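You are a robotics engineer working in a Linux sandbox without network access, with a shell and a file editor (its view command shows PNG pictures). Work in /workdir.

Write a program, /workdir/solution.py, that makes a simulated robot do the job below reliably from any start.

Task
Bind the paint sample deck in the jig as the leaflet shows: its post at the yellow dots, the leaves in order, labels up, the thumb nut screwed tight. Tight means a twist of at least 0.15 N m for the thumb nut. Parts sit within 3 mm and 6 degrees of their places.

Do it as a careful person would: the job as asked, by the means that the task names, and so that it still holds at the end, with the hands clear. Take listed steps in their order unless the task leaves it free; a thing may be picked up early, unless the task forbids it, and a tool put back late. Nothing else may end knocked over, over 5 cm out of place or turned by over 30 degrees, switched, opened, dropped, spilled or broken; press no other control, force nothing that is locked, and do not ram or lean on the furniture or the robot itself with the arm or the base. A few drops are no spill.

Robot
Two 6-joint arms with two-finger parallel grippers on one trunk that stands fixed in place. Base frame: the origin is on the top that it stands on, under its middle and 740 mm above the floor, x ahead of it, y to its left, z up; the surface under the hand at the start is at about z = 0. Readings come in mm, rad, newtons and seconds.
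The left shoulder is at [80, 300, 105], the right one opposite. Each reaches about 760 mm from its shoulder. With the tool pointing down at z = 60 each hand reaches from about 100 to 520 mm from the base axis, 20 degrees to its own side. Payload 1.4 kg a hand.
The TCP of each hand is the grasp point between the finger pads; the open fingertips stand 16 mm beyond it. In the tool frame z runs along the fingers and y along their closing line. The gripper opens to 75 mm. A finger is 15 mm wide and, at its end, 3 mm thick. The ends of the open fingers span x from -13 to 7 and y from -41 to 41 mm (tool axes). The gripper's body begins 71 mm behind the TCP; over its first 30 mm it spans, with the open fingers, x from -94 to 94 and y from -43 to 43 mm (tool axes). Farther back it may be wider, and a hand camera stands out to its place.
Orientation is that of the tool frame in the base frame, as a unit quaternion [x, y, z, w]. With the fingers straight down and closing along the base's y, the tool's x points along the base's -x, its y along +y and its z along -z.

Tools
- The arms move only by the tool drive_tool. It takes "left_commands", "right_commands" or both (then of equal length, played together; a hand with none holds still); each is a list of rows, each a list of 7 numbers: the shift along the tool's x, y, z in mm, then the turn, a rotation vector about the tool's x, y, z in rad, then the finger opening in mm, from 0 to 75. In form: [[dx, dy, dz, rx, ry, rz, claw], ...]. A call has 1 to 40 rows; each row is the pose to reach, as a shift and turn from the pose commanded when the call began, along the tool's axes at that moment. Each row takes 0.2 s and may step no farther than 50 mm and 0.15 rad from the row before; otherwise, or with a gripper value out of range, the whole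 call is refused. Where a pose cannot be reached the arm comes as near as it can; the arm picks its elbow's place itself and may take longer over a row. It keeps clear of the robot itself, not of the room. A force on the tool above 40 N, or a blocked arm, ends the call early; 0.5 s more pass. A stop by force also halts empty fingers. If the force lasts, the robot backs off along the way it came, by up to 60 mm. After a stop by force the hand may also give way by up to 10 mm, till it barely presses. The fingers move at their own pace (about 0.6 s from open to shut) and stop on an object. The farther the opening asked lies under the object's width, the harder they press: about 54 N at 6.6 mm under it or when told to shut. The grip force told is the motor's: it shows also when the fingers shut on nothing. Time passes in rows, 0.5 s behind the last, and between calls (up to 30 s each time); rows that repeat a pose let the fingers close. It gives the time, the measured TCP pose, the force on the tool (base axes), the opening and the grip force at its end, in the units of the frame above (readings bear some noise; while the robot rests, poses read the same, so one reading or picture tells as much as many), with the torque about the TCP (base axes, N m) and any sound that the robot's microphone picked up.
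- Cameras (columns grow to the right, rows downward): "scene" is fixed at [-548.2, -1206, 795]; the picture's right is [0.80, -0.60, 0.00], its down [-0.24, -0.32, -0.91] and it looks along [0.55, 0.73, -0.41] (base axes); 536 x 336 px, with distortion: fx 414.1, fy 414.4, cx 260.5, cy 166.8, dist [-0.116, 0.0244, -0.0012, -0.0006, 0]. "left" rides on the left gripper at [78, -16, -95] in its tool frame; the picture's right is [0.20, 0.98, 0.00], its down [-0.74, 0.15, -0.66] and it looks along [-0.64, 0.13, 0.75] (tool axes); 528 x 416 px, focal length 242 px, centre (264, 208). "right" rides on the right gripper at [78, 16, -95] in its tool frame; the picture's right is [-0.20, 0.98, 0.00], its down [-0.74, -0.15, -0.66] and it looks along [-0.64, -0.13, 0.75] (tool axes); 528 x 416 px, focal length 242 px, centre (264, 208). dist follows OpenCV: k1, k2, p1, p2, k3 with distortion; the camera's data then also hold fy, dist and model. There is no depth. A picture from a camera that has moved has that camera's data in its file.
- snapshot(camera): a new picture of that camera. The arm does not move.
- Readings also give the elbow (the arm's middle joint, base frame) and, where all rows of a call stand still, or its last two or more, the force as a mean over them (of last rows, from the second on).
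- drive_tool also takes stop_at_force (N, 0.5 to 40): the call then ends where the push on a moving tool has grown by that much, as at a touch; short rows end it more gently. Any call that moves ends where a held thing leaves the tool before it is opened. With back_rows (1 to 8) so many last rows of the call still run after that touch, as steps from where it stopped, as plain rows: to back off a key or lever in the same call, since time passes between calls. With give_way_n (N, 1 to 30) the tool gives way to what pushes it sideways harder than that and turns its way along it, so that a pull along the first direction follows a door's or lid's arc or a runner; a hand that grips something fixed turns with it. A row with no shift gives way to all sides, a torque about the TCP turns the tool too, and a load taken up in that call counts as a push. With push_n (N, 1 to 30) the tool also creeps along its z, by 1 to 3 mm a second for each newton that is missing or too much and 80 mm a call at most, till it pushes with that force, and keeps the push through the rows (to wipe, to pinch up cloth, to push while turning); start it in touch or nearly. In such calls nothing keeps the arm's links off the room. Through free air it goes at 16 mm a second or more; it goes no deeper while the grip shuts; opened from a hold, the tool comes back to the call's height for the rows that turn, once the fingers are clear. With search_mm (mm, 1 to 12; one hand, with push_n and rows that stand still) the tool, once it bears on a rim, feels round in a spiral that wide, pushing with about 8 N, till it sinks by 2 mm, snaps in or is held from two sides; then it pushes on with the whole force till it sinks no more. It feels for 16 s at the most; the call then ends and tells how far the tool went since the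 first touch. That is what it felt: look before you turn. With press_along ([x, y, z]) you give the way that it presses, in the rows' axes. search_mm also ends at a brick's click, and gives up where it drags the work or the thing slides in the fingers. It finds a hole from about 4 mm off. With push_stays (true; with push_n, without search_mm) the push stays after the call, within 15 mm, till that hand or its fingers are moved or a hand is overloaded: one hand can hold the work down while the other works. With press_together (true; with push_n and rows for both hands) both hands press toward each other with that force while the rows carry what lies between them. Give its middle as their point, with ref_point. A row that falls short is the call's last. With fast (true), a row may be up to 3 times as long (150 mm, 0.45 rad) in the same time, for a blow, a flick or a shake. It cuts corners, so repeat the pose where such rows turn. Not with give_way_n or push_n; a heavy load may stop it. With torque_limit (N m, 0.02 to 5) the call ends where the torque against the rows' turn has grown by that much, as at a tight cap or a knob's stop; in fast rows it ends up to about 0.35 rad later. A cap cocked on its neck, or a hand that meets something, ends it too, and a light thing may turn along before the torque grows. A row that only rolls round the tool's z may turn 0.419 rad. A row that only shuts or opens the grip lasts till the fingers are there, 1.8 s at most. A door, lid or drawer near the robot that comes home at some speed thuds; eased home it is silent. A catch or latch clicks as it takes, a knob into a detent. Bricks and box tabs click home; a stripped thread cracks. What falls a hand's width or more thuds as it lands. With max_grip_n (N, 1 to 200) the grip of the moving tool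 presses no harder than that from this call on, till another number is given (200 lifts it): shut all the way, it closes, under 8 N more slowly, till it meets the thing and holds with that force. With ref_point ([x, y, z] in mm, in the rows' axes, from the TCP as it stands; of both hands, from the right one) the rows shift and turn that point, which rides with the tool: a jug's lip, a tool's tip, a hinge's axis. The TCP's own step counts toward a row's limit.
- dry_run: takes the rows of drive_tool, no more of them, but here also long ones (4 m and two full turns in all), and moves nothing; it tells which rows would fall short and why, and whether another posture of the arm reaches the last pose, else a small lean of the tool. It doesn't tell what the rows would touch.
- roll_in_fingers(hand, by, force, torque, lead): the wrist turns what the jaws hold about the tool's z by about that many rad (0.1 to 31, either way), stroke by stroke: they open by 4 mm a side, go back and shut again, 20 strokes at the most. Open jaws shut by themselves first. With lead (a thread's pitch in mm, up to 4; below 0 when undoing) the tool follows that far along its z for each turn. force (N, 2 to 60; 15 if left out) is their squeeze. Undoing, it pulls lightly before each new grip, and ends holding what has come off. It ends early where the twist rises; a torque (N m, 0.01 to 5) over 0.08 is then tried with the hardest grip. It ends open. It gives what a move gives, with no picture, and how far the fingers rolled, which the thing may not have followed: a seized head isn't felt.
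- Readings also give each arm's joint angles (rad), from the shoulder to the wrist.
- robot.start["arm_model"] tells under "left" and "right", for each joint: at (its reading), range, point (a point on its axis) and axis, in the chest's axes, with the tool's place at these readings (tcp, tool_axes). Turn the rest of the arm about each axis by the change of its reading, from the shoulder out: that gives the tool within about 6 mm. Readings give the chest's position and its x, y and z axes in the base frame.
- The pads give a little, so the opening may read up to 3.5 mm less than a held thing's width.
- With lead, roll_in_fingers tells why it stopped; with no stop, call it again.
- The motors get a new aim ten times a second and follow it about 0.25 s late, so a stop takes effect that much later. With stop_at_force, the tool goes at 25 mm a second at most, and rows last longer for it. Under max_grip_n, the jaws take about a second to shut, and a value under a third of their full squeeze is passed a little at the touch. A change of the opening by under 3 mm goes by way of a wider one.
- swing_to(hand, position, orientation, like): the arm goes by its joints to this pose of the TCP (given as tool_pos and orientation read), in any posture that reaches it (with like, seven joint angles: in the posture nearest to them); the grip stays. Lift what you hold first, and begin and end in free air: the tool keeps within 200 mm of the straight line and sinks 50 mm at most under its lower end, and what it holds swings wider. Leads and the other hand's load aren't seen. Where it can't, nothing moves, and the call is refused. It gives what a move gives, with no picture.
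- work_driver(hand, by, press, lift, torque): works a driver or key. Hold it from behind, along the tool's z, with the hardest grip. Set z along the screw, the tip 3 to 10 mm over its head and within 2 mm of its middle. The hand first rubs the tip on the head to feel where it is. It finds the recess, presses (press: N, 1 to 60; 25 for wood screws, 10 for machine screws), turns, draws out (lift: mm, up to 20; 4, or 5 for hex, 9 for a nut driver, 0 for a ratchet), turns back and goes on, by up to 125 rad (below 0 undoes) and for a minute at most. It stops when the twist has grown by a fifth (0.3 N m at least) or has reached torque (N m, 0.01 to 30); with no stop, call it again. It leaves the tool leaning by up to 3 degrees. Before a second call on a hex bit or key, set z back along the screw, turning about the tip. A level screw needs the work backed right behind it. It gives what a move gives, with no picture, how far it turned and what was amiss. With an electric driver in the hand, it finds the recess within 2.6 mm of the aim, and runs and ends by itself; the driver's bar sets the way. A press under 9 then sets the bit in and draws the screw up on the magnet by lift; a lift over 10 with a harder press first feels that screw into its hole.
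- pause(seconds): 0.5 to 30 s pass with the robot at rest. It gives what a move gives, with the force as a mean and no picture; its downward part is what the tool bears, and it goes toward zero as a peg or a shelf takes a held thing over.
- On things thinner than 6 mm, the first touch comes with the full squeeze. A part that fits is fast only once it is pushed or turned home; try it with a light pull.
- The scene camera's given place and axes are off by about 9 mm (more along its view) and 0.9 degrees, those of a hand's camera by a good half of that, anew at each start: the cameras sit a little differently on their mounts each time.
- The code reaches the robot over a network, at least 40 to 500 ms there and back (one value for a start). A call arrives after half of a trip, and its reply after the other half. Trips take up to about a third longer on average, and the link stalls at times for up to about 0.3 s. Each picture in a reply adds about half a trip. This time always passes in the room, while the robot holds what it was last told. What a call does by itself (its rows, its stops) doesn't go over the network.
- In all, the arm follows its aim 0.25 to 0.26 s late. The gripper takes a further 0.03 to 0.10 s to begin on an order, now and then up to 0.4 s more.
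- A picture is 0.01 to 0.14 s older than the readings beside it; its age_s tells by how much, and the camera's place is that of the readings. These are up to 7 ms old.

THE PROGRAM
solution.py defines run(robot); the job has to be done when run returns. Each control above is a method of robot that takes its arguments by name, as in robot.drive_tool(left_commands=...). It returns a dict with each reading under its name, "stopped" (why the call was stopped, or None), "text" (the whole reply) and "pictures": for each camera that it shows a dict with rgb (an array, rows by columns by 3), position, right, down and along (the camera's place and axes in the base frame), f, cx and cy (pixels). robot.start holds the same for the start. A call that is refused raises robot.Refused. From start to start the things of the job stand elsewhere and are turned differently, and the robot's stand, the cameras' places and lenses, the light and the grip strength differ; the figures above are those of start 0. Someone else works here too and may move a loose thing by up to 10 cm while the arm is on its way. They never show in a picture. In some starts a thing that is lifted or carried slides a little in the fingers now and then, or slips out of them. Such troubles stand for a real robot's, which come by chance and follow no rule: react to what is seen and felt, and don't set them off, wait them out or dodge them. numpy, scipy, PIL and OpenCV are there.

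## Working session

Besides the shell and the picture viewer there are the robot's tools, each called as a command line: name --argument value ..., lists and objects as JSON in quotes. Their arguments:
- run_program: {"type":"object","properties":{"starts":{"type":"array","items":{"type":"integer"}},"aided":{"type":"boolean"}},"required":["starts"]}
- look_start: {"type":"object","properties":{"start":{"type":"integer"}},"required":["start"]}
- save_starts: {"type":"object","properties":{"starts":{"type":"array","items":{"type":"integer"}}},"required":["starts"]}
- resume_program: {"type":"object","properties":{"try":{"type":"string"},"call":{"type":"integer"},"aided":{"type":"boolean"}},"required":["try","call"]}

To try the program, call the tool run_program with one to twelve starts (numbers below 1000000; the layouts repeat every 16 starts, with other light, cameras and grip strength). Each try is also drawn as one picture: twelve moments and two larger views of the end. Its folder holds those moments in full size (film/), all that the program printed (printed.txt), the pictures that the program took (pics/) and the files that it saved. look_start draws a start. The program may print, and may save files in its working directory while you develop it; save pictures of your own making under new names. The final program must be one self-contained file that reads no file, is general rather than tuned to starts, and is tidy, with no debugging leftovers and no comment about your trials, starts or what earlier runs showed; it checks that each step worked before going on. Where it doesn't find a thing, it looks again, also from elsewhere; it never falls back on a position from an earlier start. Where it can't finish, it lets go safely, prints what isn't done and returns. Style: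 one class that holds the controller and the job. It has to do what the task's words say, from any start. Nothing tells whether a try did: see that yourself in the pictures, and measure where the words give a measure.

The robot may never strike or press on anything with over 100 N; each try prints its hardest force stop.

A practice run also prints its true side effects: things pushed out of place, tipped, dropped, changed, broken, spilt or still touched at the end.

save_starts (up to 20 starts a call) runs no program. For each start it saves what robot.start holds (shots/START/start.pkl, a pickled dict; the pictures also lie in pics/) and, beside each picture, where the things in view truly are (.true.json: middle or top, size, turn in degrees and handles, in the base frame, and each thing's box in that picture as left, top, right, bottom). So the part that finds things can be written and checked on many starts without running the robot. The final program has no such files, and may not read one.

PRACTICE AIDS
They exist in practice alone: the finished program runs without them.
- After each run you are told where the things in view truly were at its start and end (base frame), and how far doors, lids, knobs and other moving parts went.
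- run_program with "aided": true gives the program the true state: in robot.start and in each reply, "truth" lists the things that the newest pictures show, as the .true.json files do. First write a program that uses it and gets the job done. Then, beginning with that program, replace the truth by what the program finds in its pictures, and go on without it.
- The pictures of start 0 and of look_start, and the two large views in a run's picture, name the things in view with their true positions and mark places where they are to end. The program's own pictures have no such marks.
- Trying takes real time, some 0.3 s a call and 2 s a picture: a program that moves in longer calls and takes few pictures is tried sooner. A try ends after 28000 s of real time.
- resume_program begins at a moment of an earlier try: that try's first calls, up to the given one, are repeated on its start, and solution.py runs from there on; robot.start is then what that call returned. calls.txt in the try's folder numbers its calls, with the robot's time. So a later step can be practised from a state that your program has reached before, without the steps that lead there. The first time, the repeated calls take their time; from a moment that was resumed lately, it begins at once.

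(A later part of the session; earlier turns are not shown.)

View /workdir/runs/002_start1/pics/000_scene.png

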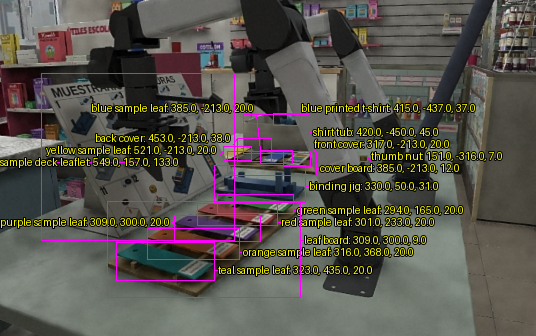

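```bash
cd /workdir; cat > tab.py <<'E'
import json,pickle,sys
for s in range(16):
    T={}
    for c in ['scene','left','right']:
        for t in json.load(open(f'shots/{s}/pics/000_{c}.true.json'))['things']:
            T.setdefault(t['name'],t)
    d=pickle.load(open(f'shots/{s}/start.pkl','rb'))
    print('== start',s,'scene',d['pictures']['scene']['position'],d['pictures']['scene']['rgb'].shape,d['pictures']['scene']['f'],'L',d['left_tool_pos'],'R',d['right_tool_pos'], d['pictures']['left']['rgb'].shape,d['pictures']['left']['f'],d['chest position'])
    for n in sorted(T):
        t=T[n]
        print('   %-22s'%n,t['centre'],t.get('size'),t.get('yaw'),t.get('tilt'),t.get('foot_top_z'), {k:v for k,v in t.items() if k not in ('name','centre','size','yaw','tilt','foot_top_z','box','corners','own_corners','neck','lies_open','top_z')} or '')
E
python3 tab.py
```

```text
== start 0 scene [ -548.2 -1206.    795. ] (336, 536, 3) 414.1 L [396.5, 295.5, 115.8] R [398.2, -295.3, 125.0] (416, 528, 3) 241.6 [-0.1, -0.1, 105.0]
   back cover             [594.0, -219.0, 20.0] [46.0, 150.0, 39.0] 169.0 0 [0.0, 39.0] 
   binding jig            [330.0, 50.0, 31.0] [90.0, 190.0, 61.0] -90.0 0 [0.0, 61.0] 
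   blue printed t-shirt   [415.0, -437.0, 37.0] None None None None 
   blue sample leaf       [385.0, -213.0, 20.0] [46.0, 150.0, 3.0] 180.0 0 [18.0, 21.0] 
   cover board            [385.0, -213.0, 12.0] [340.0, 170.0, 24.0] 180.0 0 [0.0, 24.0] 
   front cover            [317.0, -213.0, 20.0] [46.0, 150.0, 3.0] 180.0 0 [18.0, 21.0] 
   green sample leaf      [305.0, 159.0, 20.0] [46.0, 150.0, 3.0] -80.0 0 [18.0, 21.0] 
   leaf board             [282.0, 293.0, 9.0] [340.0, 170.0, 18.0] -80.0 0 [0.0, 18.0] 
   orange sample leaf     [271.0, 360.0, 20.0] [46.0, 150.0, 3.0] -80.0 0 [18.0, 21.0] 
   purple sample leaf     [282.0, 293.0, 20.0] [46.0, 150.0, 3.0] -80.0 0 [18.0, 21.0] 
   red sample leaf        [293.0, 226.0, 20.0] [46.0, 150.0, 3.0] -80.0 0 [18.0, 21.0] 
   sample deck leaflet    [558.0, 125.0, 133.0] [420.0, 193.0, 265.0] -87.0 0 [0.0, 265.0] 
   shirt tub              [420.0, -450.0, 45.0] [215.0, 275.0, 90.0] -90.0 0 [0.0, 90.0] 
   teal sample leaf       [260.0, 427.0, 20.0] [46.0, 150.0, 3.0] -80.0 0 [18.0, 21.0] 
   thumb nut              [239.0, -223.0, 15.0] [26.0, 26.0, 13.0] -122.0 0 [8.0, 21.0] 
   yellow sample leaf     [521.0, -213.0, 20.0] [46.0, 150.0, 3.0] 180.0 0 [18.0, 21.0] 
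== start 1 scene [-27.7 889.7 311.9] (336, 536, 3) 414.1 L [396.9, 295.2, 119.7] R [398.5, -295.7, 123.9] (416, 528, 3) 241.6 [0.1, -0.1, 105.0]
   back cover             [453.0, -213.0, 38.0] [46.0, 150.0, 39.0] 180.0 0 [18.0, 57.0] 
   binding jig            [330.0, 50.0, 31.0] [90.0, 190.0, 61.0] -90.0 0 [0.0, 61.0] 
   blue printed t-shirt   [415.0, -437.0, 37.0] None None None None 
   blue sample leaf       [385.0, -213.0, 20.0] [46.0, 150.0, 3.0] 180.0 0 [18.0, 21.0] 
   cover board            [385.0, -213.0, 12.0] [340.0, 170.0, 24.0] 180.0 0 [0.0, 24.0] 
   front cover            [317.0, -213.0, 20.0] [46.0, 150.0, 3.0] 180.0 0 [18.0, 21.0] 
   green sample leaf      [294.0, 165.0, 20.0] [46.0, 150.0, 3.0] -96.0 0 [18.0, 21.0] 
   leaf board             [309.0, 300.0, 9.0] [340.0, 170.0, 18.0] -96.0 0 [0.0, 18.0] 
   orange sample leaf     [316.0, 368.0, 20.0] [46.0, 150.0, 3.0] -96.0 0 [18.0, 21.0] 
   purple sample leaf     [309.0, 300.0, 20.0] [46.0, 150.0, 3.0] -96.0 0 [18.0, 21.0] 
   red sample leaf        [301.0, 233.0, 20.0] [46.0, 150.0, 3.0] -96.0 0 [18.0, 21.0] 
   sample deck leaflet    [549.0, 157.0, 133.0] [420.0, 193.0, 265.0] -93.0 0 [0.0, 265.0] 
   shirt tub              [420.0, -450.0, 45.0] [215.0, 275.0, 90.0] -90.0 0 [0.0, 90.0] 
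   teal sample leaf       [323.0, 435.0, 20.0] [46.0, 150.0, 3.0] -96.0 0 [18.0, 21.0] 
   thumb nut              [151.0, -316.0, 7.0] [26.0, 26.0, 13.0] -171.0 0 [0.0, 13.0] 
   yellow sample leaf     [521.0, -213.0, 20.0] [46.0, 150.0, 3.0] 180.0 0 [18.0, 21.0] 
== start 2 scene [-153.2  827.7  379.6] (336, 536, 3) 414.1 L [395.9, 295.7, 120.1] R [397.9, -295.6, 124.3] (416, 528, 3) 241.6 [0.0, -0.0, 105.0]
   back cover             [152.0, -250.0, 20.0] [46.0, 150.0, 39.0] -8.0 0 [0.0, 39.0] 
   binding jig            [330.0, 50.0, 31.0] [90.0, 190.0, 61.0] -90.0 0 [0.0, 61.0] 
   blue printed t-shirt   [415.0, -437.0, 37.0] None None None None 
   blue sample leaf       [385.0, -213.0, 20.0] [46.0, 150.0, 3.0] -180.0 0 [18.0, 21.0] 
   cover board            [385.0, -213.0, 12.0] [340.0, 170.0, 24.0] -180.0 0 [0.0, 24.0] 
   front cover            [317.0, -213.0, 20.0] [46.0, 150.0, 3.0] -180.0 0 [18.0, 21.0] 
   green sample leaf      [321.0, 176.0, 20.0] [46.0, 150.0, 3.0] -94.0 0 [18.0, 21.0] 
   leaf board             [331.0, 312.0, 9.0] [340.0, 170.0, 18.0] -94.0 0 [0.0, 18.0] 
   orange sample leaf     [336.0, 380.0, 20.0] [46.0, 150.0, 3.0] -94.0 0 [18.0, 21.0] 
   purple sample leaf     [331.0, 312.0, 20.0] [46.0, 150.0, 3.0] -94.0 0 [18.0, 21.0] 
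   red sample leaf        [326.0, 244.0, 20.0] [46.0, 150.0, 3.0] -94.0 0 [18.0, 21.0] 
   sample deck leaflet    [566.0, 160.0, 133.0] [420.0, 193.0, 265.0] -94.0 0 [0.0, 265.0] 
   shirt tub              [420.0, -450.0, 45.0] [215.0, 275.0, 90.0] -90.0 0 [0.0, 90.0] 
   teal sample leaf       [341.0, 448.0, 20.0] [46.0, 150.0, 3.0] -94.0 0 [18.0, 21.0] 
   thumb nut              [223.0, -243.0, 15.0] [26.0, 26.0, 13.0] -62.0 0 [8.0, 21.0] 
   yellow sample leaf     [521.0, -213.0, 20.0] [46.0, 150.0, 3.0] -180.0 0 [18.0, 21.0] 
== start 3 scene [-87.4  19.7 619.7] (336, 536, 3) 274.6 L [397.1, 295.9, 121.3] R [396.4, -296.0, 124.5] (416, 528, 3) 241.6 [-0.1, -0.0, 105.1]
   back cover             [600.0, -210.0, 20.0] [46.0, 150.0, 39.0] -7.0 0 [0.0, 39.0] 
   binding jig            [330.0, 50.0, 31.0] [90.0, 190.0, 61.0] -90.0 0 [0.0, 61.0] 
   black washer           [247.0, -178.0, 20.0] [22.0, 21.0, 3.0] -180.0 0 [18.0, 21.0] 
   blue printed t-shirt   [415.0, -437.0, 37.0] None None None None 
   blue sample leaf       [385.0, -213.0, 20.0] [46.0, 150.0, 3.0] -180.0 0 [18.0, 21.0] 
   cover board            [385.0, -213.0, 12.0] [340.0, 170.0, 24.0] -180.0 0 [0.0, 24.0] 
   front cover            [317.0, -213.0, 20.0] [46.0, 150.0, 3.0] -180.0 0 [18.0, 21.0] 
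   green sample leaf      [301.0, 174.0, 20.0] [46.0, 150.0, 3.0] -78.0 0 [18.0, 21.0] 
   leaf board             [272.0, 307.0, 9.0] [340.0, 170.0, 18.0] -78.0 0 [0.0, 18.0] 
   orange sample leaf     [258.0, 374.0, 20.0] [46.0, 150.0, 3.0] -78.0 0 [18.0, 21.0] 
   purple sample leaf     [272.0, 307.0, 20.0] [46.0, 150.0, 3.0] -78.0 0 [18.0, 21.0] 
   red sample leaf        [287.0, 241.0, 20.0] [46.0, 150.0, 3.0] -78.0 0 [18.0, 21.0] 
   shirt tub              [420.0, -450.0, 45.0] [215.0, 275.0, 90.0] -90.0 0 [0.0, 90.0] 
   teal sample leaf       [244.0, 440.0, 20.0] [46.0, 150.0, 3.0] -78.0 0 [18.0, 21.0] 
   thumb nut              [226.0, -261.0, 15.0] [26.0, 26.0, 13.0] -45.0 0 [8.0, 21.0] 
   yellow sample leaf     [521.0, -213.0, 20.0] [46.0, 150.0, 3.0] -180.0 0 [18.0, 21.0] 
== start 4 scene [ -671.2 -1219.4   662.6] (336, 536, 3) 414.1 L [397.9, 295.1, 114.3] R [396.7, -295.5, 124.2] (416, 528, 3) 241.6 [0.1, -0.0, 105.1]
   back cover             [190.0, -327.0, 20.0] [46.0, 150.0, 39.0] 179.0 0 [0.0, 39.0] 
   binding jig            [330.0, 50.0, 31.0] [90.0, 190.0, 61.0] -90.0 0 [0.0, 61.0] 
   blue printed t-shirt   [415.0, -437.0, 37.0] None None None None 
   blue sample leaf       [385.0, -213.0, 20.0] [46.0, 150.0, 3.0] 180.0 0 [18.0, 21.0] 
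   cover board            [385.0, -213.0, 12.0] [340.0, 170.0, 24.0] 180.0 0 [0.0, 24.0] 
   front cover            [317.0, -213.0, 20.0] [46.0, 150.0, 3.0] 180.0 0 [18.0, 21.0] 
   green sample leaf      [310.0, 175.0, 20.0] [46.0, 150.0, 3.0] -101.0 0 [18.0, 21.0] 
   leaf board             [336.0, 309.0, 9.0] [340.0, 170.0, 18.0] -101.0 0 [0.0, 18.0] 
   orange sample leaf     [349.0, 375.0, 20.0] [46.0, 150.0, 3.0] -101.0 0 [18.0, 21.0] 
   purple sample leaf     [336.0, 309.0, 20.0] [46.0, 150.0, 3.0] -101.0 0 [18.0, 21.0] 
   red sample leaf        [323.0, 242.0, 20.0] [46.0, 150.0, 3.0] -101.0 0 [18.0, 21.0] 
   sample deck leaflet    [570.0, 120.0, 133.0] [420.0, 193.0, 265.0] -90.0 0 [0.0, 265.0] 
   shirt tub              [420.0, -450.0, 45.0] [215.0, 275.0, 90.0] -90.0 0 [0.0, 90.0] 
   teal sample leaf       [362.0, 442.0, 20.0] [46.0, 150.0, 3.0] -101.0 0 [18.0, 21.0] 
   thumb nut              [247.0, -248.0, 15.0] [26.0, 26.0, 13.0] 180.0 0 [8.0, 21.0] 
   yellow sample leaf     [521.0, -213.0, 20.0] [46.0, 150.0, 3.0] 180.0 0 [18.0, 21.0] 
== start 5 scene [-991.  1756.9  741.9] (336, 536, 3) 414.1 L [397.8, 295.4, 120.8] R [396.4, -295.6, 124.7] (416, 528, 3) 241.6 [-0.0, 0.1, 105.1]
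   back cover             [403.0, -213.0, 38.0] [46.0, 150.0, 39.0] 180.0 0 [18.0, 57.0] 
   binding jig            [280.0, 50.0, 31.0] [90.0, 190.0, 61.0] -90.0 0 [0.0, 61.0] 
   blue printed t-shirt   [365.0, -437.0, 37.0] None None None None 
   blue sample leaf       [335.0, -213.0, 20.0] [46.0, 150.0, 3.0] 180.0 0 [18.0, 21.0] 
   cover board            [335.0, -213.0, 12.0] [340.0, 170.0, 24.0] 180.0 0 [0.0, 24.0] 
   front cover            [267.0, -213.0, 20.0] [46.0, 150.0, 3.0] 180.0 0 [18.0, 21.0] 
   green sample leaf      [254.0, 165.0, 20.0] [46.0, 150.0, 3.0] -89.0 0 [18.0, 21.0] 
   leaf board             [253.0, 301.0, 9.0] [340.0, 170.0, 18.0] -89.0 0 [0.0, 18.0] 
   orange sample leaf     [252.0, 369.0, 20.0] [46.0, 150.0, 3.0] -89.0 0 [18.0, 21.0] 
   purple sample leaf     [253.0, 301.0, 20.0] [46.0, 150.0, 3.0] -89.0 0 [18.0, 21.0] 
   red sample leaf        [254.0, 233.0, 20.0] [46.0, 150.0, 3.0] -89.0 0 [18.0, 21.0] 
   sample deck leaflet    [524.0, 123.0, 133.0] [420.0, 193.0, 265.0] -86.0 0 [0.0, 265.0] 
   shirt tub              [370.0, -450.0, 45.0] [215.0, 275.0, 90.0] -90.0 0 [0.0, 90.0] 
   teal sample leaf       [251.0, 437.0, 20.0] [46.0, 150.0, 3.0] -89.0 0 [18.0, 21.0] 
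   yellow gift box lid    [420.0, 420.0, -188.0] None None None None {'moves': 'turns', 'axis': [0.0, -1.0, 0.0], 'pivot': [353.0, 420.0, -188.0], 'now': -0.0, 'shut_open': [90.0, 0.0]}
   yellow sample leaf     [471.0, -213.0, 20.0] [46.0, 150.0, 3.0] 180.0 0 [18.0, 21.0] 
== start 6 scene [  -70.8 -1079.3   425.4] (336, 536, 3) 414.1 L [397.2, 295.6, 120.7] R [396.4, -295.5, 124.3] (416, 528, 3) 241.6 [-0.0, -0.0, 105.0]
   back cover             [453.0, -196.0, 38.0] [46.0, 150.0, 39.0] -177.0 0 [18.0, 57.0] 
   binding jig            [330.0, 50.0, 31.0] [90.0, 190.0, 61.0] -90.0 0 [0.0, 61.0] 
   black washer           [245.0, -173.0, 20.0] [22.0, 21.0, 3.0] -177.0 0 [18.0, 21.0] 
   blue printed t-shirt   [415.0, -437.0, 37.0] None None None None 
   blue sample leaf       [385.0, -200.0, 20.0] [46.0, 150.0, 3.0] -177.0 0 [18.0, 21.0] 
   cover board            [385.0, -200.0, 12.0] [340.0, 170.0, 24.0] -177.0 0 [0.0, 24.0] 
   front cover            [317.0, -204.0, 20.0] [46.0, 150.0, 3.0] -177.0 0 [18.0, 21.0] 
   green sample leaf      [294.0, 165.0, 20.0] [46.0, 150.0, 3.0] -97.0 0 [18.0, 21.0] 
   leaf board             [310.0, 300.0, 9.0] [340.0, 170.0, 18.0] -97.0 0 [0.0, 18.0] 
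   orange sample leaf     [318.0, 367.0, 20.0] [46.0, 150.0, 3.0] -97.0 0 [18.0, 21.0] 
   purple sample leaf     [310.0, 300.0, 20.0] [46.0, 150.0, 3.0] -97.0 0 [18.0, 21.0] 
   red sample leaf        [302.0, 232.0, 20.0] [46.0, 150.0, 3.0] -97.0 0 [18.0, 21.0] 
   shirt tub              [420.0, -450.0, 45.0] [215.0, 275.0, 90.0] -90.0 0 [0.0, 90.0] 
   teal sample leaf       [326.0, 435.0, 20.0] [46.0, 150.0, 3.0] -97.0 0 [18.0, 21.0] 
   thumb nut              [234.0, -284.0, 15.0] [26.0, 26.0, 13.0] 93.0 0 [8.0, 21.0] 
   yellow sample leaf     [521.0, -193.0, 20.0] [46.0, 150.0, 3.0] -177.0 0 [18.0, 21.0] 
== start 7 scene [-381.9 1156.   394. ] (336, 536, 3) 414.1 L [396.6, 295.8, 127.6] R [396.7, -295.8, 124.4] (416, 528, 3) 241.6 [0.1, -0.1, 105.0]
   back cover             [116.0, -105.0, 20.0] [46.0, 150.0, 39.0] 169.0 0 [0.0, 39.0] 
   binding jig            [280.0, 50.0, 31.0] [90.0, 190.0, 61.0] -90.0 0 [0.0, 61.0] 
   blue printed t-shirt   [365.0, -437.0, 37.0] None None None None 
   blue sample leaf       [333.0, -216.0, 20.0] [46.0, 150.0, 3.0] -177.0 0 [18.0, 21.0] 
   cover board            [333.0, -216.0, 12.0] [340.0, 170.0, 24.0] -177.0 0 [0.0, 24.0] 
   front cover            [265.0, -220.0, 20.0] [46.0, 150.0, 3.0] -177.0 0 [18.0, 21.0] 
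   green sample leaf      [250.0, 174.0, 20.0] [46.0, 150.0, 3.0] -89.0 0 [18.0, 21.0] 
   leaf board             [247.0, 310.0, 9.0] [340.0, 170.0, 18.0] -89.0 0 [0.0, 18.0] 
   orange sample leaf     [245.0, 378.0, 20.0] [46.0, 150.0, 3.0] -89.0 0 [18.0, 21.0] 
   purple sample leaf     [247.0, 310.0, 20.0] [46.0, 150.0, 3.0] -89.0 0 [18.0, 21.0] 
   red sample leaf        [248.0, 242.0, 20.0] [46.0, 150.0, 3.0] -89.0 0 [18.0, 21.0] 
   sample deck leaflet    [508.0, 147.0, 133.0] [420.0, 193.0, 265.0] -85.0 0 [0.0, 265.0] 
   shirt tub              [370.0, -450.0, 45.0] [215.0, 275.0, 90.0] -90.0 0 [0.0, 90.0] 
   teal sample leaf       [244.0, 446.0, 20.0] [46.0, 150.0, 3.0] -89.0 0 [18.0, 21.0] 
   thumb nut              [168.0, -242.0, 15.0] [26.0, 26.0, 13.0] 141.0 0 [8.0, 21.0] 
   yellow sample leaf     [469.0, -210.0, 20.0] [46.0, 150.0, 3.0] -177.0 0 [18.0, 21.0] 
== start 8 scene [-602.1 1411.4  418.2] (336, 536, 3) 414.1 L [396.9, 295.3, 131.3] R [394.4, -295.8, 129.1] (416, 528, 3) 241.6 [0.1, -0.0, 105.2]
   back cover             [182.0, -190.0, 25.0] [46.0, 150.0, 39.0] 150.0 5 [0.0, 50.0] 
   binding jig            [330.0, 50.0, 31.0] [90.0, 190.0, 61.0] -90.0 0 [0.0, 61.0] 
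   blue printed t-shirt   [415.0, -437.0, 37.0] None None None None 
   blue sample leaf       [380.0, -213.0, 20.0] [46.0, 150.0, 3.0] -179.0 0 [18.0, 21.0] 
   cover board            [380.0, -213.0, 12.0] [340.0, 170.0, 24.0] -179.0 0 [0.0, 24.0] 
   front cover            [313.0, -214.0, 20.0] [46.0, 150.0, 3.0] -179.0 0 [18.0, 21.0] 
   green sample leaf      [322.0, 176.0, 20.0] [46.0, 150.0, 3.0] -85.0 0 [18.0, 21.0] 
   leaf board             [311.0, 312.0, 9.0] [340.0, 170.0, 18.0] -85.0 0 [0.0, 18.0] 
   orange sample leaf     [306.0, 380.0, 20.0] [46.0, 150.0, 3.0] -85.0 0 [18.0, 21.0] 
   purple sample leaf     [311.0, 312.0, 20.0] [46.0, 150.0, 3.0] -85.0 0 [18.0, 21.0] 
   red sample leaf        [316.0, 244.0, 20.0] [46.0, 150.0, 3.0] -85.0 0 [18.0, 21.0] 
   sample deck leaflet    [552.0, 144.0, 133.0] [420.0, 193.0, 265.0] -90.0 0 [0.0, 265.0] 
   shirt tub              [420.0, -450.0, 45.0] [215.0, 275.0, 90.0] -90.0 0 [0.0, 90.0] 
   teal sample leaf       [300.0, 447.0, 20.0] [46.0, 150.0, 3.0] -85.0 0 [18.0, 21.0] 
   yellow gift box right back ear [379.0, 310.0, -188.0] None None None None {'handles': [[399.0, 314.0, -188.0]], 'moves': 'turns', 'axis': [0.0, -1.0, 0.0], 'pivot': [352.0, 309.0, -188.0], 'now': 0.0, 'shut_open': [90.0, 0.0]}
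   yellow sample leaf     [516.0, -211.0, 20.0] [46.0, 150.0, 3.0] -179.0 0 [18.0, 21.0] 
== start 9 scene [ -123.4 -1065.9   477.5] (336, 536, 3) 414.1 L [398.1, 295.3, 108.5] R [397.0, -295.6, 124.2] (416, 528, 3) 241.6 [-0.0, 0.1, 105.1]
   back cover             [453.0, -213.0, 38.0] [46.0, 150.0, 39.0] 180.0 0 [18.0, 57.0] 
   binding jig            [330.0, 50.0, 31.0] [90.0, 190.0, 61.0] -90.0 0 [0.0, 61.0] 
   black washer           [247.0, -178.0, 20.0] [22.0, 21.0, 3.0] 180.0 0 [18.0, 21.0] 
   blue printed t-shirt   [415.0, -437.0, 37.0] None None None None 
   blue sample leaf       [385.0, -213.0, 20.0] [46.0, 150.0, 3.0] 180.0 0 [18.0, 21.0] 
   cover board            [385.0, -213.0, 12.0] [340.0, 170.0, 24.0] 180.0 0 [0.0, 24.0] 
   front cover            [317.0, -213.0, 20.0] [46.0, 150.0, 3.0] 180.0 0 [18.0, 21.0] 
   green sample leaf      [325.0, 161.0, 20.0] [46.0, 150.0, 3.0] -93.0 0 [18.0, 21.0] 
   leaf board             [331.0, 297.0, 9.0] [340.0, 170.0, 18.0] -93.0 0 [0.0, 18.0] 
   orange sample leaf     [334.0, 365.0, 20.0] [46.0, 150.0, 3.0] -93.0 0 [18.0, 21.0] 
   purple sample leaf     [331.0, 297.0, 20.0] [46.0, 150.0, 3.0] -93.0 0 [18.0, 21.0] 
   red sample leaf        [328.0, 229.0, 20.0] [46.0, 150.0, 3.0] -93.0 0 [18.0, 21.0] 
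   shirt tub              [420.0, -450.0, 45.0] [215.0, 275.0, 90.0] -90.0 0 [0.0, 90.0] 
   teal sample leaf       [337.0, 433.0, 20.0] [46.0, 150.0, 3.0] -93.0 0 [18.0, 21.0] 
   thumb nut              [261.0, -306.0, 10.0] [26.0, 26.0, 13.0] -151.0 37 [-5.0, 26.0] 
   yellow sample leaf     [521.0, -213.0, 20.0] [46.0, 150.0, 3.0] 180.0 0 [18.0, 21.0] 
== start 10 scene [  38.1  -94.9 1030.1] (336, 536, 3) 397.4 L [397.2, 295.7, 121.4] R [397.8, -295.6, 124.2] (416, 528, 3) 241.6 [0.0, 0.0, 105.1]
   back cover             [453.0, -213.0, 38.0] [46.0, 150.0, 39.0] 180.0 0 [18.0, 57.0] 
   binding jig            [330.0, 50.0, 31.0] [90.0, 190.0, 61.0] -90.0 0 [0.0, 61.0] 
   black washer           [247.0, -178.0, 20.0] [22.0, 21.0, 3.0] 180.0 0 [18.0, 21.0] 
   blue printed t-shirt   [415.0, -437.0, 37.0] None None None None 
   blue sample leaf       [385.0, -213.0, 20.0] [46.0, 150.0, 3.0] 180.0 0 [18.0, 21.0] 
   cover board            [385.0, -213.0, 12.0] [340.0, 170.0, 24.0] 180.0 0 [0.0, 24.0] 
   front cover            [317.0, -213.0, 20.0] [46.0, 150.0, 3.0] 180.0 0 [18.0, 21.0] 
   green sample leaf      [325.0, 175.0, 20.0] [46.0, 150.0, 3.0] -96.0 0 [18.0, 21.0] 
   leaf board             [339.0, 311.0, 9.0] [340.0, 170.0, 18.0] -96.0 0 [0.0, 18.0] 
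   orange sample leaf     [346.0, 378.0, 20.0] [46.0, 150.0, 3.0] -96.0 0 [18.0, 21.0] 
   purple sample leaf     [339.0, 311.0, 20.0] [46.0, 150.0, 3.0] -96.0 0 [18.0, 21.0] 
   red sample leaf        [332.0, 243.0, 20.0] [46.0, 150.0, 3.0] -96.0 0 [18.0, 21.0] 
   shirt tub              [420.0, -450.0, 45.0] [215.0, 275.0, 90.0] -90.0 0 [0.0, 90.0] 
   teal sample leaf       [353.0, 446.0, 20.0] [46.0, 150.0, 3.0] -96.0 0 [18.0, 21.0] 
   thumb nut              [220.0, -308.0, 8.0] [26.0, 26.0, 13.0] -68.0 17 [-3.0, 20.0] 
   yellow sample leaf     [521.0, -213.0, 20.0] [46.0, 150.0, 3.0] 180.0 0 [18.0, 21.0] 
== start 11 scene [ -628.3 -1241.5   547.2] (336, 536, 3) 414.1 L [396.2, 295.6, 130.4] R [392.7, -295.9, 126.0] (416, 528, 3) 241.6 [0.0, -0.1, 105.0]
   back cover             [440.0, -256.0, 37.0] [46.0, 150.0, 39.0] -177.0 12 [2.0, 72.0] 
   binding jig            [353.0, 42.0, 31.0] [90.0, 190.0, 61.0] -106.0 0 [0.0, 61.0] 
   blue printed t-shirt   [415.0, -437.0, 37.0] None None None None 
   blue sample leaf       [385.0, -213.0, 20.0] [46.0, 150.0, 3.0] -180.0 0 [18.0, 21.0] 
   cover board            [385.0, -213.0, 12.0] [340.0, 170.0, 24.0] 180.0 0 [0.0, 24.0] 
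   front cover            [317.0, -213.0, 20.0] [46.0, 150.0, 3.0] -180.0 0 [18.0, 21.0] 
   green sample leaf      [322.0, 167.0, 20.0] [46.0, 150.0, 3.0] -88.0 0 [18.0, 21.0] 
   leaf board             [317.0, 303.0, 9.0] [340.0, 170.0, 18.0] -88.0 0 [0.0, 18.0] 
   orange sample leaf     [314.0, 371.0, 20.0] [46.0, 150.0, 3.0] -88.0 0 [18.0, 21.0] 
   purple sample leaf     [317.0, 303.0, 20.0] [46.0, 150.0, 3.0] -88.0 0 [18.0, 21.0] 
   red sample leaf        [319.0, 235.0, 20.0] [46.0, 150.0, 3.0] -88.0 0 [18.0, 21.0] 
   sample deck leaflet    [570.0, 120.0, 133.0] [420.0, 193.0, 265.0] -90.0 0 [0.0, 265.0] 
   shirt tub              [420.0, -450.0, 45.0] [215.0, 275.0, 90.0] -90.0 0 [0.0, 90.0] 
   teal sample leaf       [312.0, 439.0, 20.0] [46.0, 150.0, 3.0] -88.0 0 [18.0, 21.0] 
   thumb nut              [246.0, -275.0, 15.0] [26.0, 26.0, 13.0] -142.0 0 [8.0, 21.0] 
   yellow sample leaf     [521.0, -213.0, 20.0] [46.0, 150.0, 3.0] -180.0 0 [18.0, 21.0] 
== start 12 scene [-454.7 -913.8 1274.2] (336, 536, 3) 414.1 L [397.6, 295.0, 126.2] R [395.9, -295.1, 124.1] (416, 528, 3) 241.6 [0.0, 0.1, 105.0]
   back cover             [453.0, -213.0, 38.0] [46.0, 150.0, 39.0] 180.0 0 [18.0, 57.0] 
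   binding jig            [330.0, 50.0, 31.0] [90.0, 190.0, 61.0] -90.0 0 [0.0, 61.0] 
   blue printed t-shirt   [415.0, -437.0, 37.0] None None None None 
   blue sample leaf       [385.0, -213.0, 20.0] [46.0, 150.0, 3.0] 180.0 0 [18.0, 21.0] 
   cover board            [385.0, -213.0, 12.0] [340.0, 170.0, 24.0] 180.0 0 [0.0, 24.0] 
   front cover            [317.0, -213.0, 20.0] [46.0, 150.0, 3.0] 180.0 0 [18.0, 21.0] 
   green sample leaf      [325.0, 160.0, 20.0] [46.0, 150.0, 3.0] -97.0 0 [18.0, 21.0] 
   leaf board             [342.0, 295.0, 9.0] [340.0, 170.0, 18.0] -97.0 0 [0.0, 18.0] 
   orange sample leaf     [351.0, 363.0, 20.0] [46.0, 150.0, 3.0] -97.0 0 [18.0, 21.0] 
   purple sample leaf     [342.0, 295.0, 20.0] [46.0, 150.0, 3.0] -97.0 0 [18.0, 21.0] 
   red sample leaf        [334.0, 228.0, 20.0] [46.0, 150.0, 3.0] -97.0 0 [18.0, 21.0] 
   sample deck leaflet    [575.0, 137.0, 133.0] [420.0, 193.0, 265.0] -91.0 0 [0.0, 265.0] 
   shirt tub              [420.0, -450.0, 45.0] [215.0, 275.0, 90.0] -90.0 0 [0.0, 90.0] 
   teal sample leaf       [359.0, 430.0, 20.0] [46.0, 150.0, 3.0] -97.0 0 [18.0, 21.0] 
   thumb nut              [246.0, -292.0, 15.0] [26.0, 26.0, 13.0] -107.0 0 [8.0, 21.0] 
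   yellow sample leaf     [521.0, -213.0, 20.0] [46.0, 150.0, 3.0] 180.0 0 [18.0, 21.0] 
== start 13 scene [ -155.  -1065.6   422.2] (336, 536, 3) 414.1 L [396.2, 295.2, 129.5] R [396.6, -295.6, 124.0] (416, 528, 3) 241.6 [0.1, -0.0, 104.9]
   back cover             [453.0, -213.0, 38.0] [46.0, 150.0, 39.0] 180.0 0 [18.0, 57.0] 
   binding jig            [330.0, 50.0, 31.0] [90.0, 190.0, 61.0] -90.0 0 [0.0, 61.0] 
   black washer           [247.0, -178.0, 20.0] [22.0, 21.0, 3.0] 180.0 0 [18.0, 21.0] 
   blue printed t-shirt   [415.0, -437.0, 37.0] None None None None 
   blue sample leaf       [385.0, -213.0, 20.0] [46.0, 150.0, 3.0] 180.0 0 [18.0, 21.0] 
   cover board            [385.0, -213.0, 12.0] [340.0, 170.0, 24.0] 180.0 0 [0.0, 24.0] 
   front cover            [317.0, -213.0, 20.0] [46.0, 150.0, 3.0] 180.0 0 [18.0, 21.0] 
   green sample leaf      [311.0, 159.0, 20.0] [46.0, 150.0, 3.0] -91.0 0 [18.0, 21.0] 
   leaf board             [313.0, 295.0, 9.0] [340.0, 170.0, 18.0] -91.0 0 [0.0, 18.0] 
   orange sample leaf     [314.0, 363.0, 20.0] [46.0, 150.0, 3.0] -91.0 0 [18.0, 21.0] 
   purple sample leaf     [313.0, 295.0, 20.0] [46.0, 150.0, 3.0] -91.0 0 [18.0, 21.0] 
   red sample leaf        [312.0, 227.0, 20.0] [46.0, 150.0, 3.0] -91.0 0 [18.0, 21.0] 
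   shirt tub              [420.0, -450.0, 45.0] [215.0, 275.0, 90.0] -90.0 0 [0.0, 90.0] 
   teal sample leaf       [314.0, 431.0, 20.0] [46.0, 150.0, 3.0] -91.0 0 [18.0, 21.0] 
   thumb nut              [220.0, -265.0, 15.0] [26.0, 26.0, 13.0] 68.0 0 [8.0, 21.0] 
   yellow sample leaf     [521.0, -213.0, 20.0] [46.0, 150.0, 3.0] 180.0 0 [18.0, 21.0] 
== start 14 scene [-214.1 -583.5  521.1] (336, 536, 3) 414.1 L [398.5, 295.8, 124.6] R [394.3, -296.0, 128.1] (416, 528, 3) 241.6 [-0.1, -0.0, 105.1]
   back cover             [208.0, -261.0, 27.0] [46.0, 150.0, 39.0] -16.0 10 [0.0, 53.0] 
   binding jig            [330.0, 50.0, 31.0] [90.0, 190.0, 61.0] -90.0 0 [0.0, 61.0] 
   blue printed t-shirt   [415.0, -437.0, 37.0] None None None None 
   blue sample leaf       [385.0, -213.0, 20.0] [46.0, 150.0, 3.0] 180.0 0 [18.0, 21.0] 
   cover board            [385.0, -213.0, 12.0] [340.0, 170.0, 24.0] 180.0 0 [0.0, 24.0] 
   front cover            [317.0, -213.0, 20.0] [46.0, 150.0, 3.0] 180.0 0 [18.0, 21.0] 
   green sample leaf      [324.0, 162.0, 20.0] [46.0, 150.0, 3.0] -92.0 0 [18.0, 21.0] 
   leaf board             [329.0, 298.0, 9.0] [340.0, 170.0, 18.0] -92.0 0 [0.0, 18.0] 
   orange sample leaf     [331.0, 366.0, 20.0] [46.0, 150.0, 3.0] -92.0 0 [18.0, 21.0] 
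   purple sample leaf     [329.0, 298.0, 20.0] [46.0, 150.0, 3.0] -92.0 0 [18.0, 21.0] 
   red sample leaf        [327.0, 230.0, 20.0] [46.0, 150.0, 3.0] -92.0 0 [18.0, 21.0] 
   sample deck leaflet    [560.0, 183.0, 133.0] [420.0, 193.0, 265.0] -90.0 0 [0.0, 265.0] 
   shirt tub              [420.0, -450.0, 45.0] [215.0, 275.0, 90.0] -90.0 0 [0.0, 90.0] 
   teal sample leaf       [333.0, 434.0, 20.0] [46.0, 150.0, 3.0] -92.0 0 [18.0, 21.0] 
   thumb nut              [263.0, -236.0, 15.0] [26.0, 26.0, 13.0] 174.0 0 [8.0, 21.0] 
   yellow sample leaf     [521.0, -213.0, 20.0] [46.0, 150.0, 3.0] 180.0 0 [18.0, 21.0] 
== start 15 scene [-41.6 897.4 463. ] (336, 536, 3) 398.8 L [395.9, 295.5, 124.8] R [395.9, -295.3, 128.1] (416, 528, 3) 241.6 [0.0, 0.1, 105.0]
   back cover             [109.0, -143.0, 23.0] [46.0, 150.0, 39.0] 131.0 10 [0.0, 47.0] 
   binding jig            [280.0, 50.0, 31.0] [90.0, 190.0, 61.0] -90.0 0 [0.0, 61.0] 
   blue printed t-shirt   [365.0, -437.0, 37.0] None None None None 
   blue sample leaf       [335.0, -213.0, 20.0] [46.0, 150.0, 3.0] -180.0 0 [18.0, 21.0] 
   copier power switch    [808.0, 360.0, 185.0] None None None None {'handles': [[808.0, 355.0, 187.0]], 'moves': 'turns', 'axis': [-1.0, 0.0, 0.0], 'pivot': [808.0, 370.0, 180.0], 'now': 50.0, 'shut_open': [0.0, 50.0]}
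   cover board            [335.0, -213.0, 12.0] [340.0, 170.0, 24.0] -180.0 0 [0.0, 24.0] 
   green sample leaf      [273.0, 172.0, 20.0] [46.0, 150.0, 3.0] -94.0 0 [18.0, 21.0] 
   leaf board             [281.0, 307.0, 9.0] [340.0, 170.0, 18.0] -94.0 0 [0.0, 18.0] 
   orange sample leaf     [286.0, 375.0, 20.0] [46.0, 150.0, 3.0] -94.0 0 [18.0, 21.0] 
   purple sample leaf     [281.0, 307.0, 20.0] [46.0, 150.0, 3.0] -94.0 0 [18.0, 21.0] 
   red sample leaf        [277.0, 239.0, 20.0] [46.0, 150.0, 3.0] -94.0 0 [18.0, 21.0] 
   sample deck leaflet    [506.0, 159.0, 133.0] [420.0, 193.0, 265.0] -87.0 0 [0.0, 265.0] 
   shirt tub              [370.0, -450.0, 45.0] [215.0, 275.0, 90.0] -90.0 0 [0.0, 90.0] 
   teal sample leaf       [290.0, 443.0, 20.0] [46.0, 150.0, 3.0] -94.0 0 [18.0, 21.0] 
   thumb nut              [156.0, -284.0, 10.0] [26.0, 26.0, 13.0] -141.0 38 [-5.0, 26.0] 
   yellow sample leaf     [471.0, -213.0, 20.0] [46.0, 150.0, 3.0] -180.0 0 [18.0, 21.0] 
```

```bash
cd /workdir; mkdir -p v; cat > mont.py <<'E'
import sys,cv2,numpy as np
def mont(files,out,cols=2,scale=1.0,rot=False):
    ims=[cv2.imread(f) for f in files]
    if rot: ims=[cv2.rotate(i,cv2.ROTATE_180) for i in ims]
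    ims=[cv2.resize(i,None,fx=scale,fy=scale,interpolation=cv2.INTER_CUBIC) for i in ims]
    h=max(i.shape[0] for i in ims); w=max(i.shape[1] for i in ims)
    rows=(len(ims)+cols-1)//cols
    M=np.zeros((rows*h,cols*w,3),np.uint8)
    for k,i in enumerate(ims):
        M[k//cols*h:k//cols*h+i.shape[0],k%cols*w:k%cols*w+i.shape[1]]=i
        cv2.putText(M,files[k][-24:],(k%cols*w+3,k//cols*h+12),0,0.4,(0,255,255),1)
    cv2.imwrite(out,M)
if __name__=='__main__':
    a=sys.argv
    mont(a[5:],a[1],int(a[2]),float(a[3]),a[4]=='1')
E
python3 mont.py v/a.png 2 1.8 0 shots/{1,3,10,14}/pics/000_scene.png
```

```text
(no output)
```

View /workdir/v/a.png

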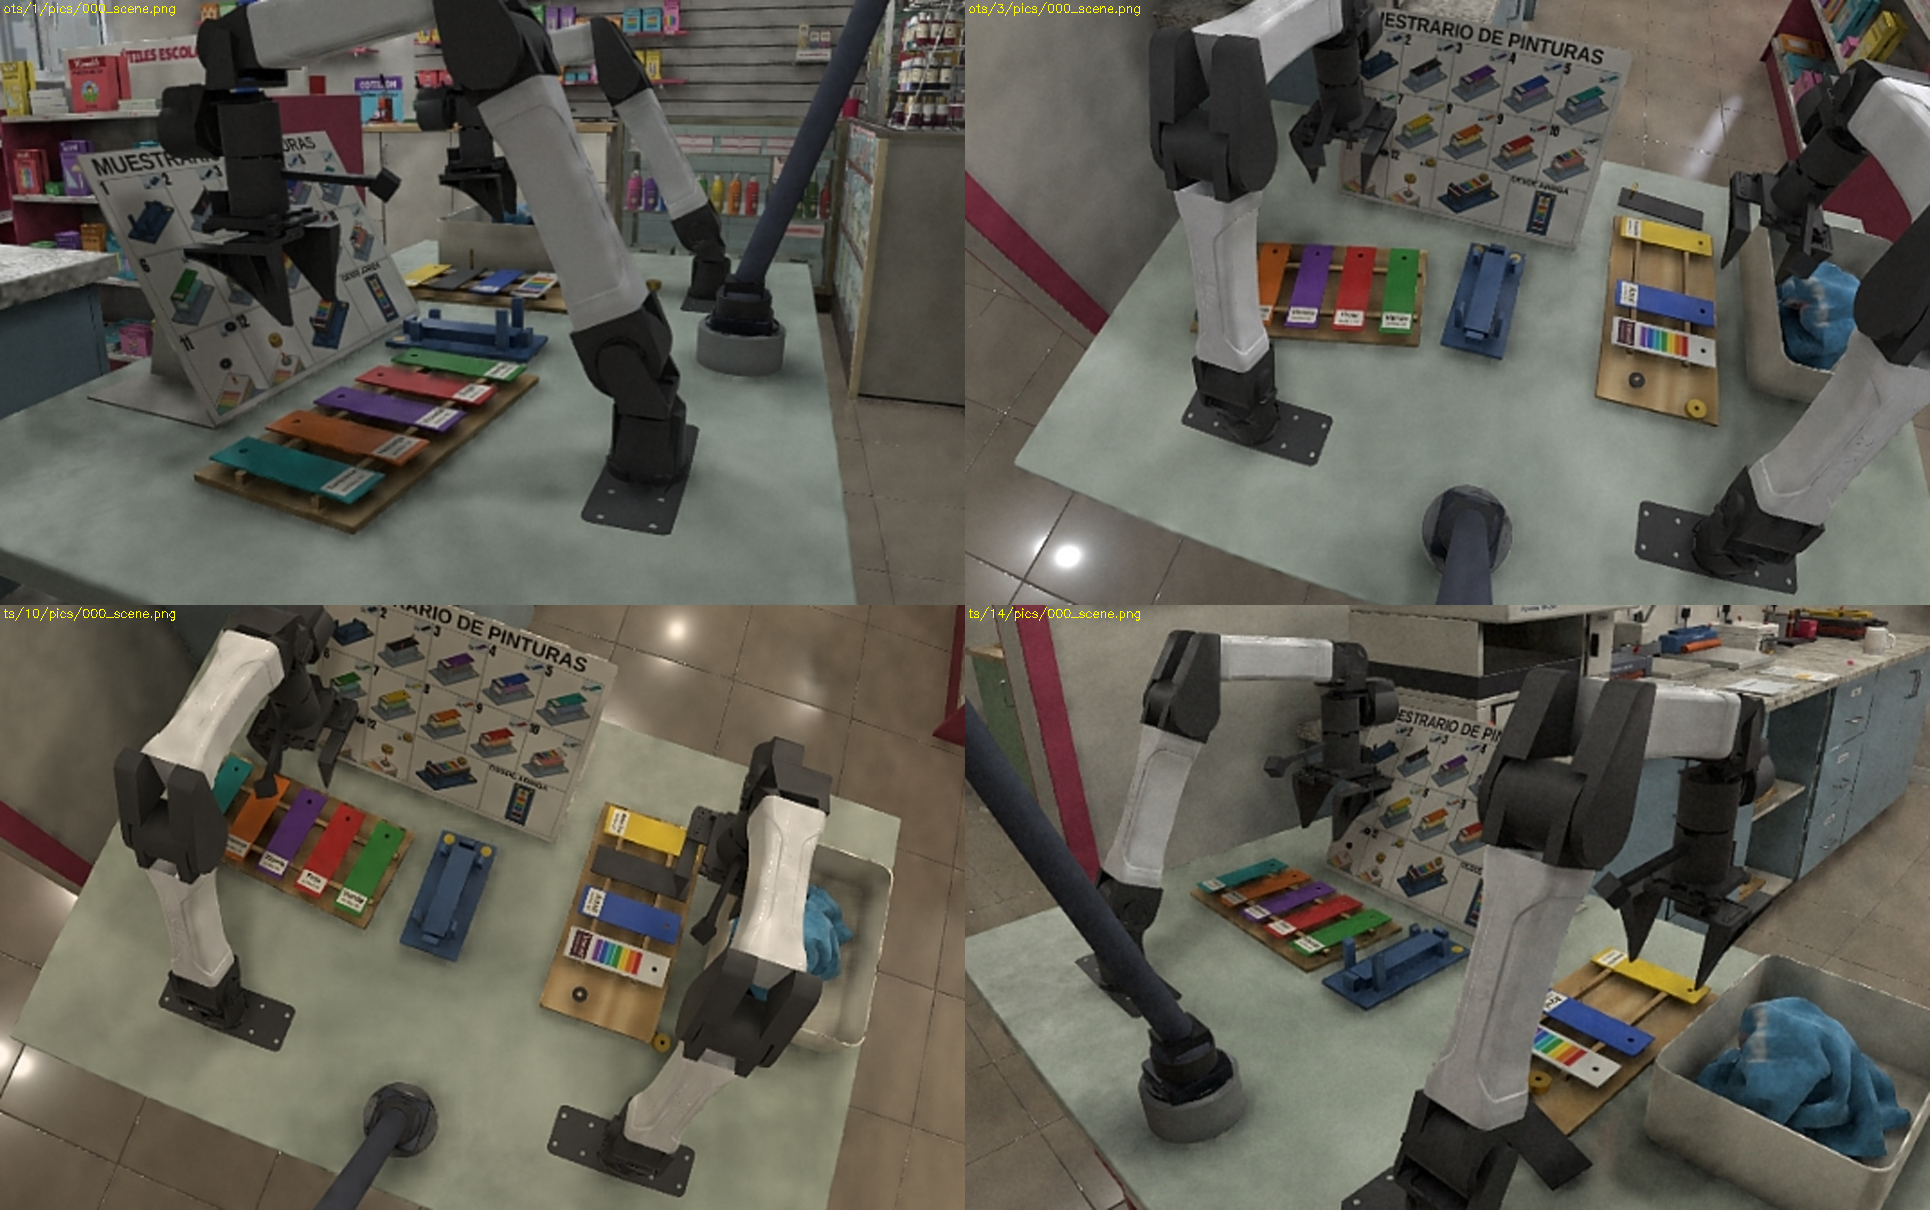

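```bash
cd /workdir; python3 mont.py v/a.png 3 1.2 0 shots/{0,2,4,5,6,7,8,9,11,12,13,15}/pics/000_scene.png;  python3 mont.py v/b.png 4 0.9 1 shots/{0,1,2,3,4,5,6,7,8,9,10,11,12,13,14,15}/pics/000_right.png; python3 mont.py v/c.png 4 0.9 1 shots/{0,1,2,3,4,5,6,7,8,9,10,11,12,13,14,15}/pics/000_left.png
```

```text
(no output)
```

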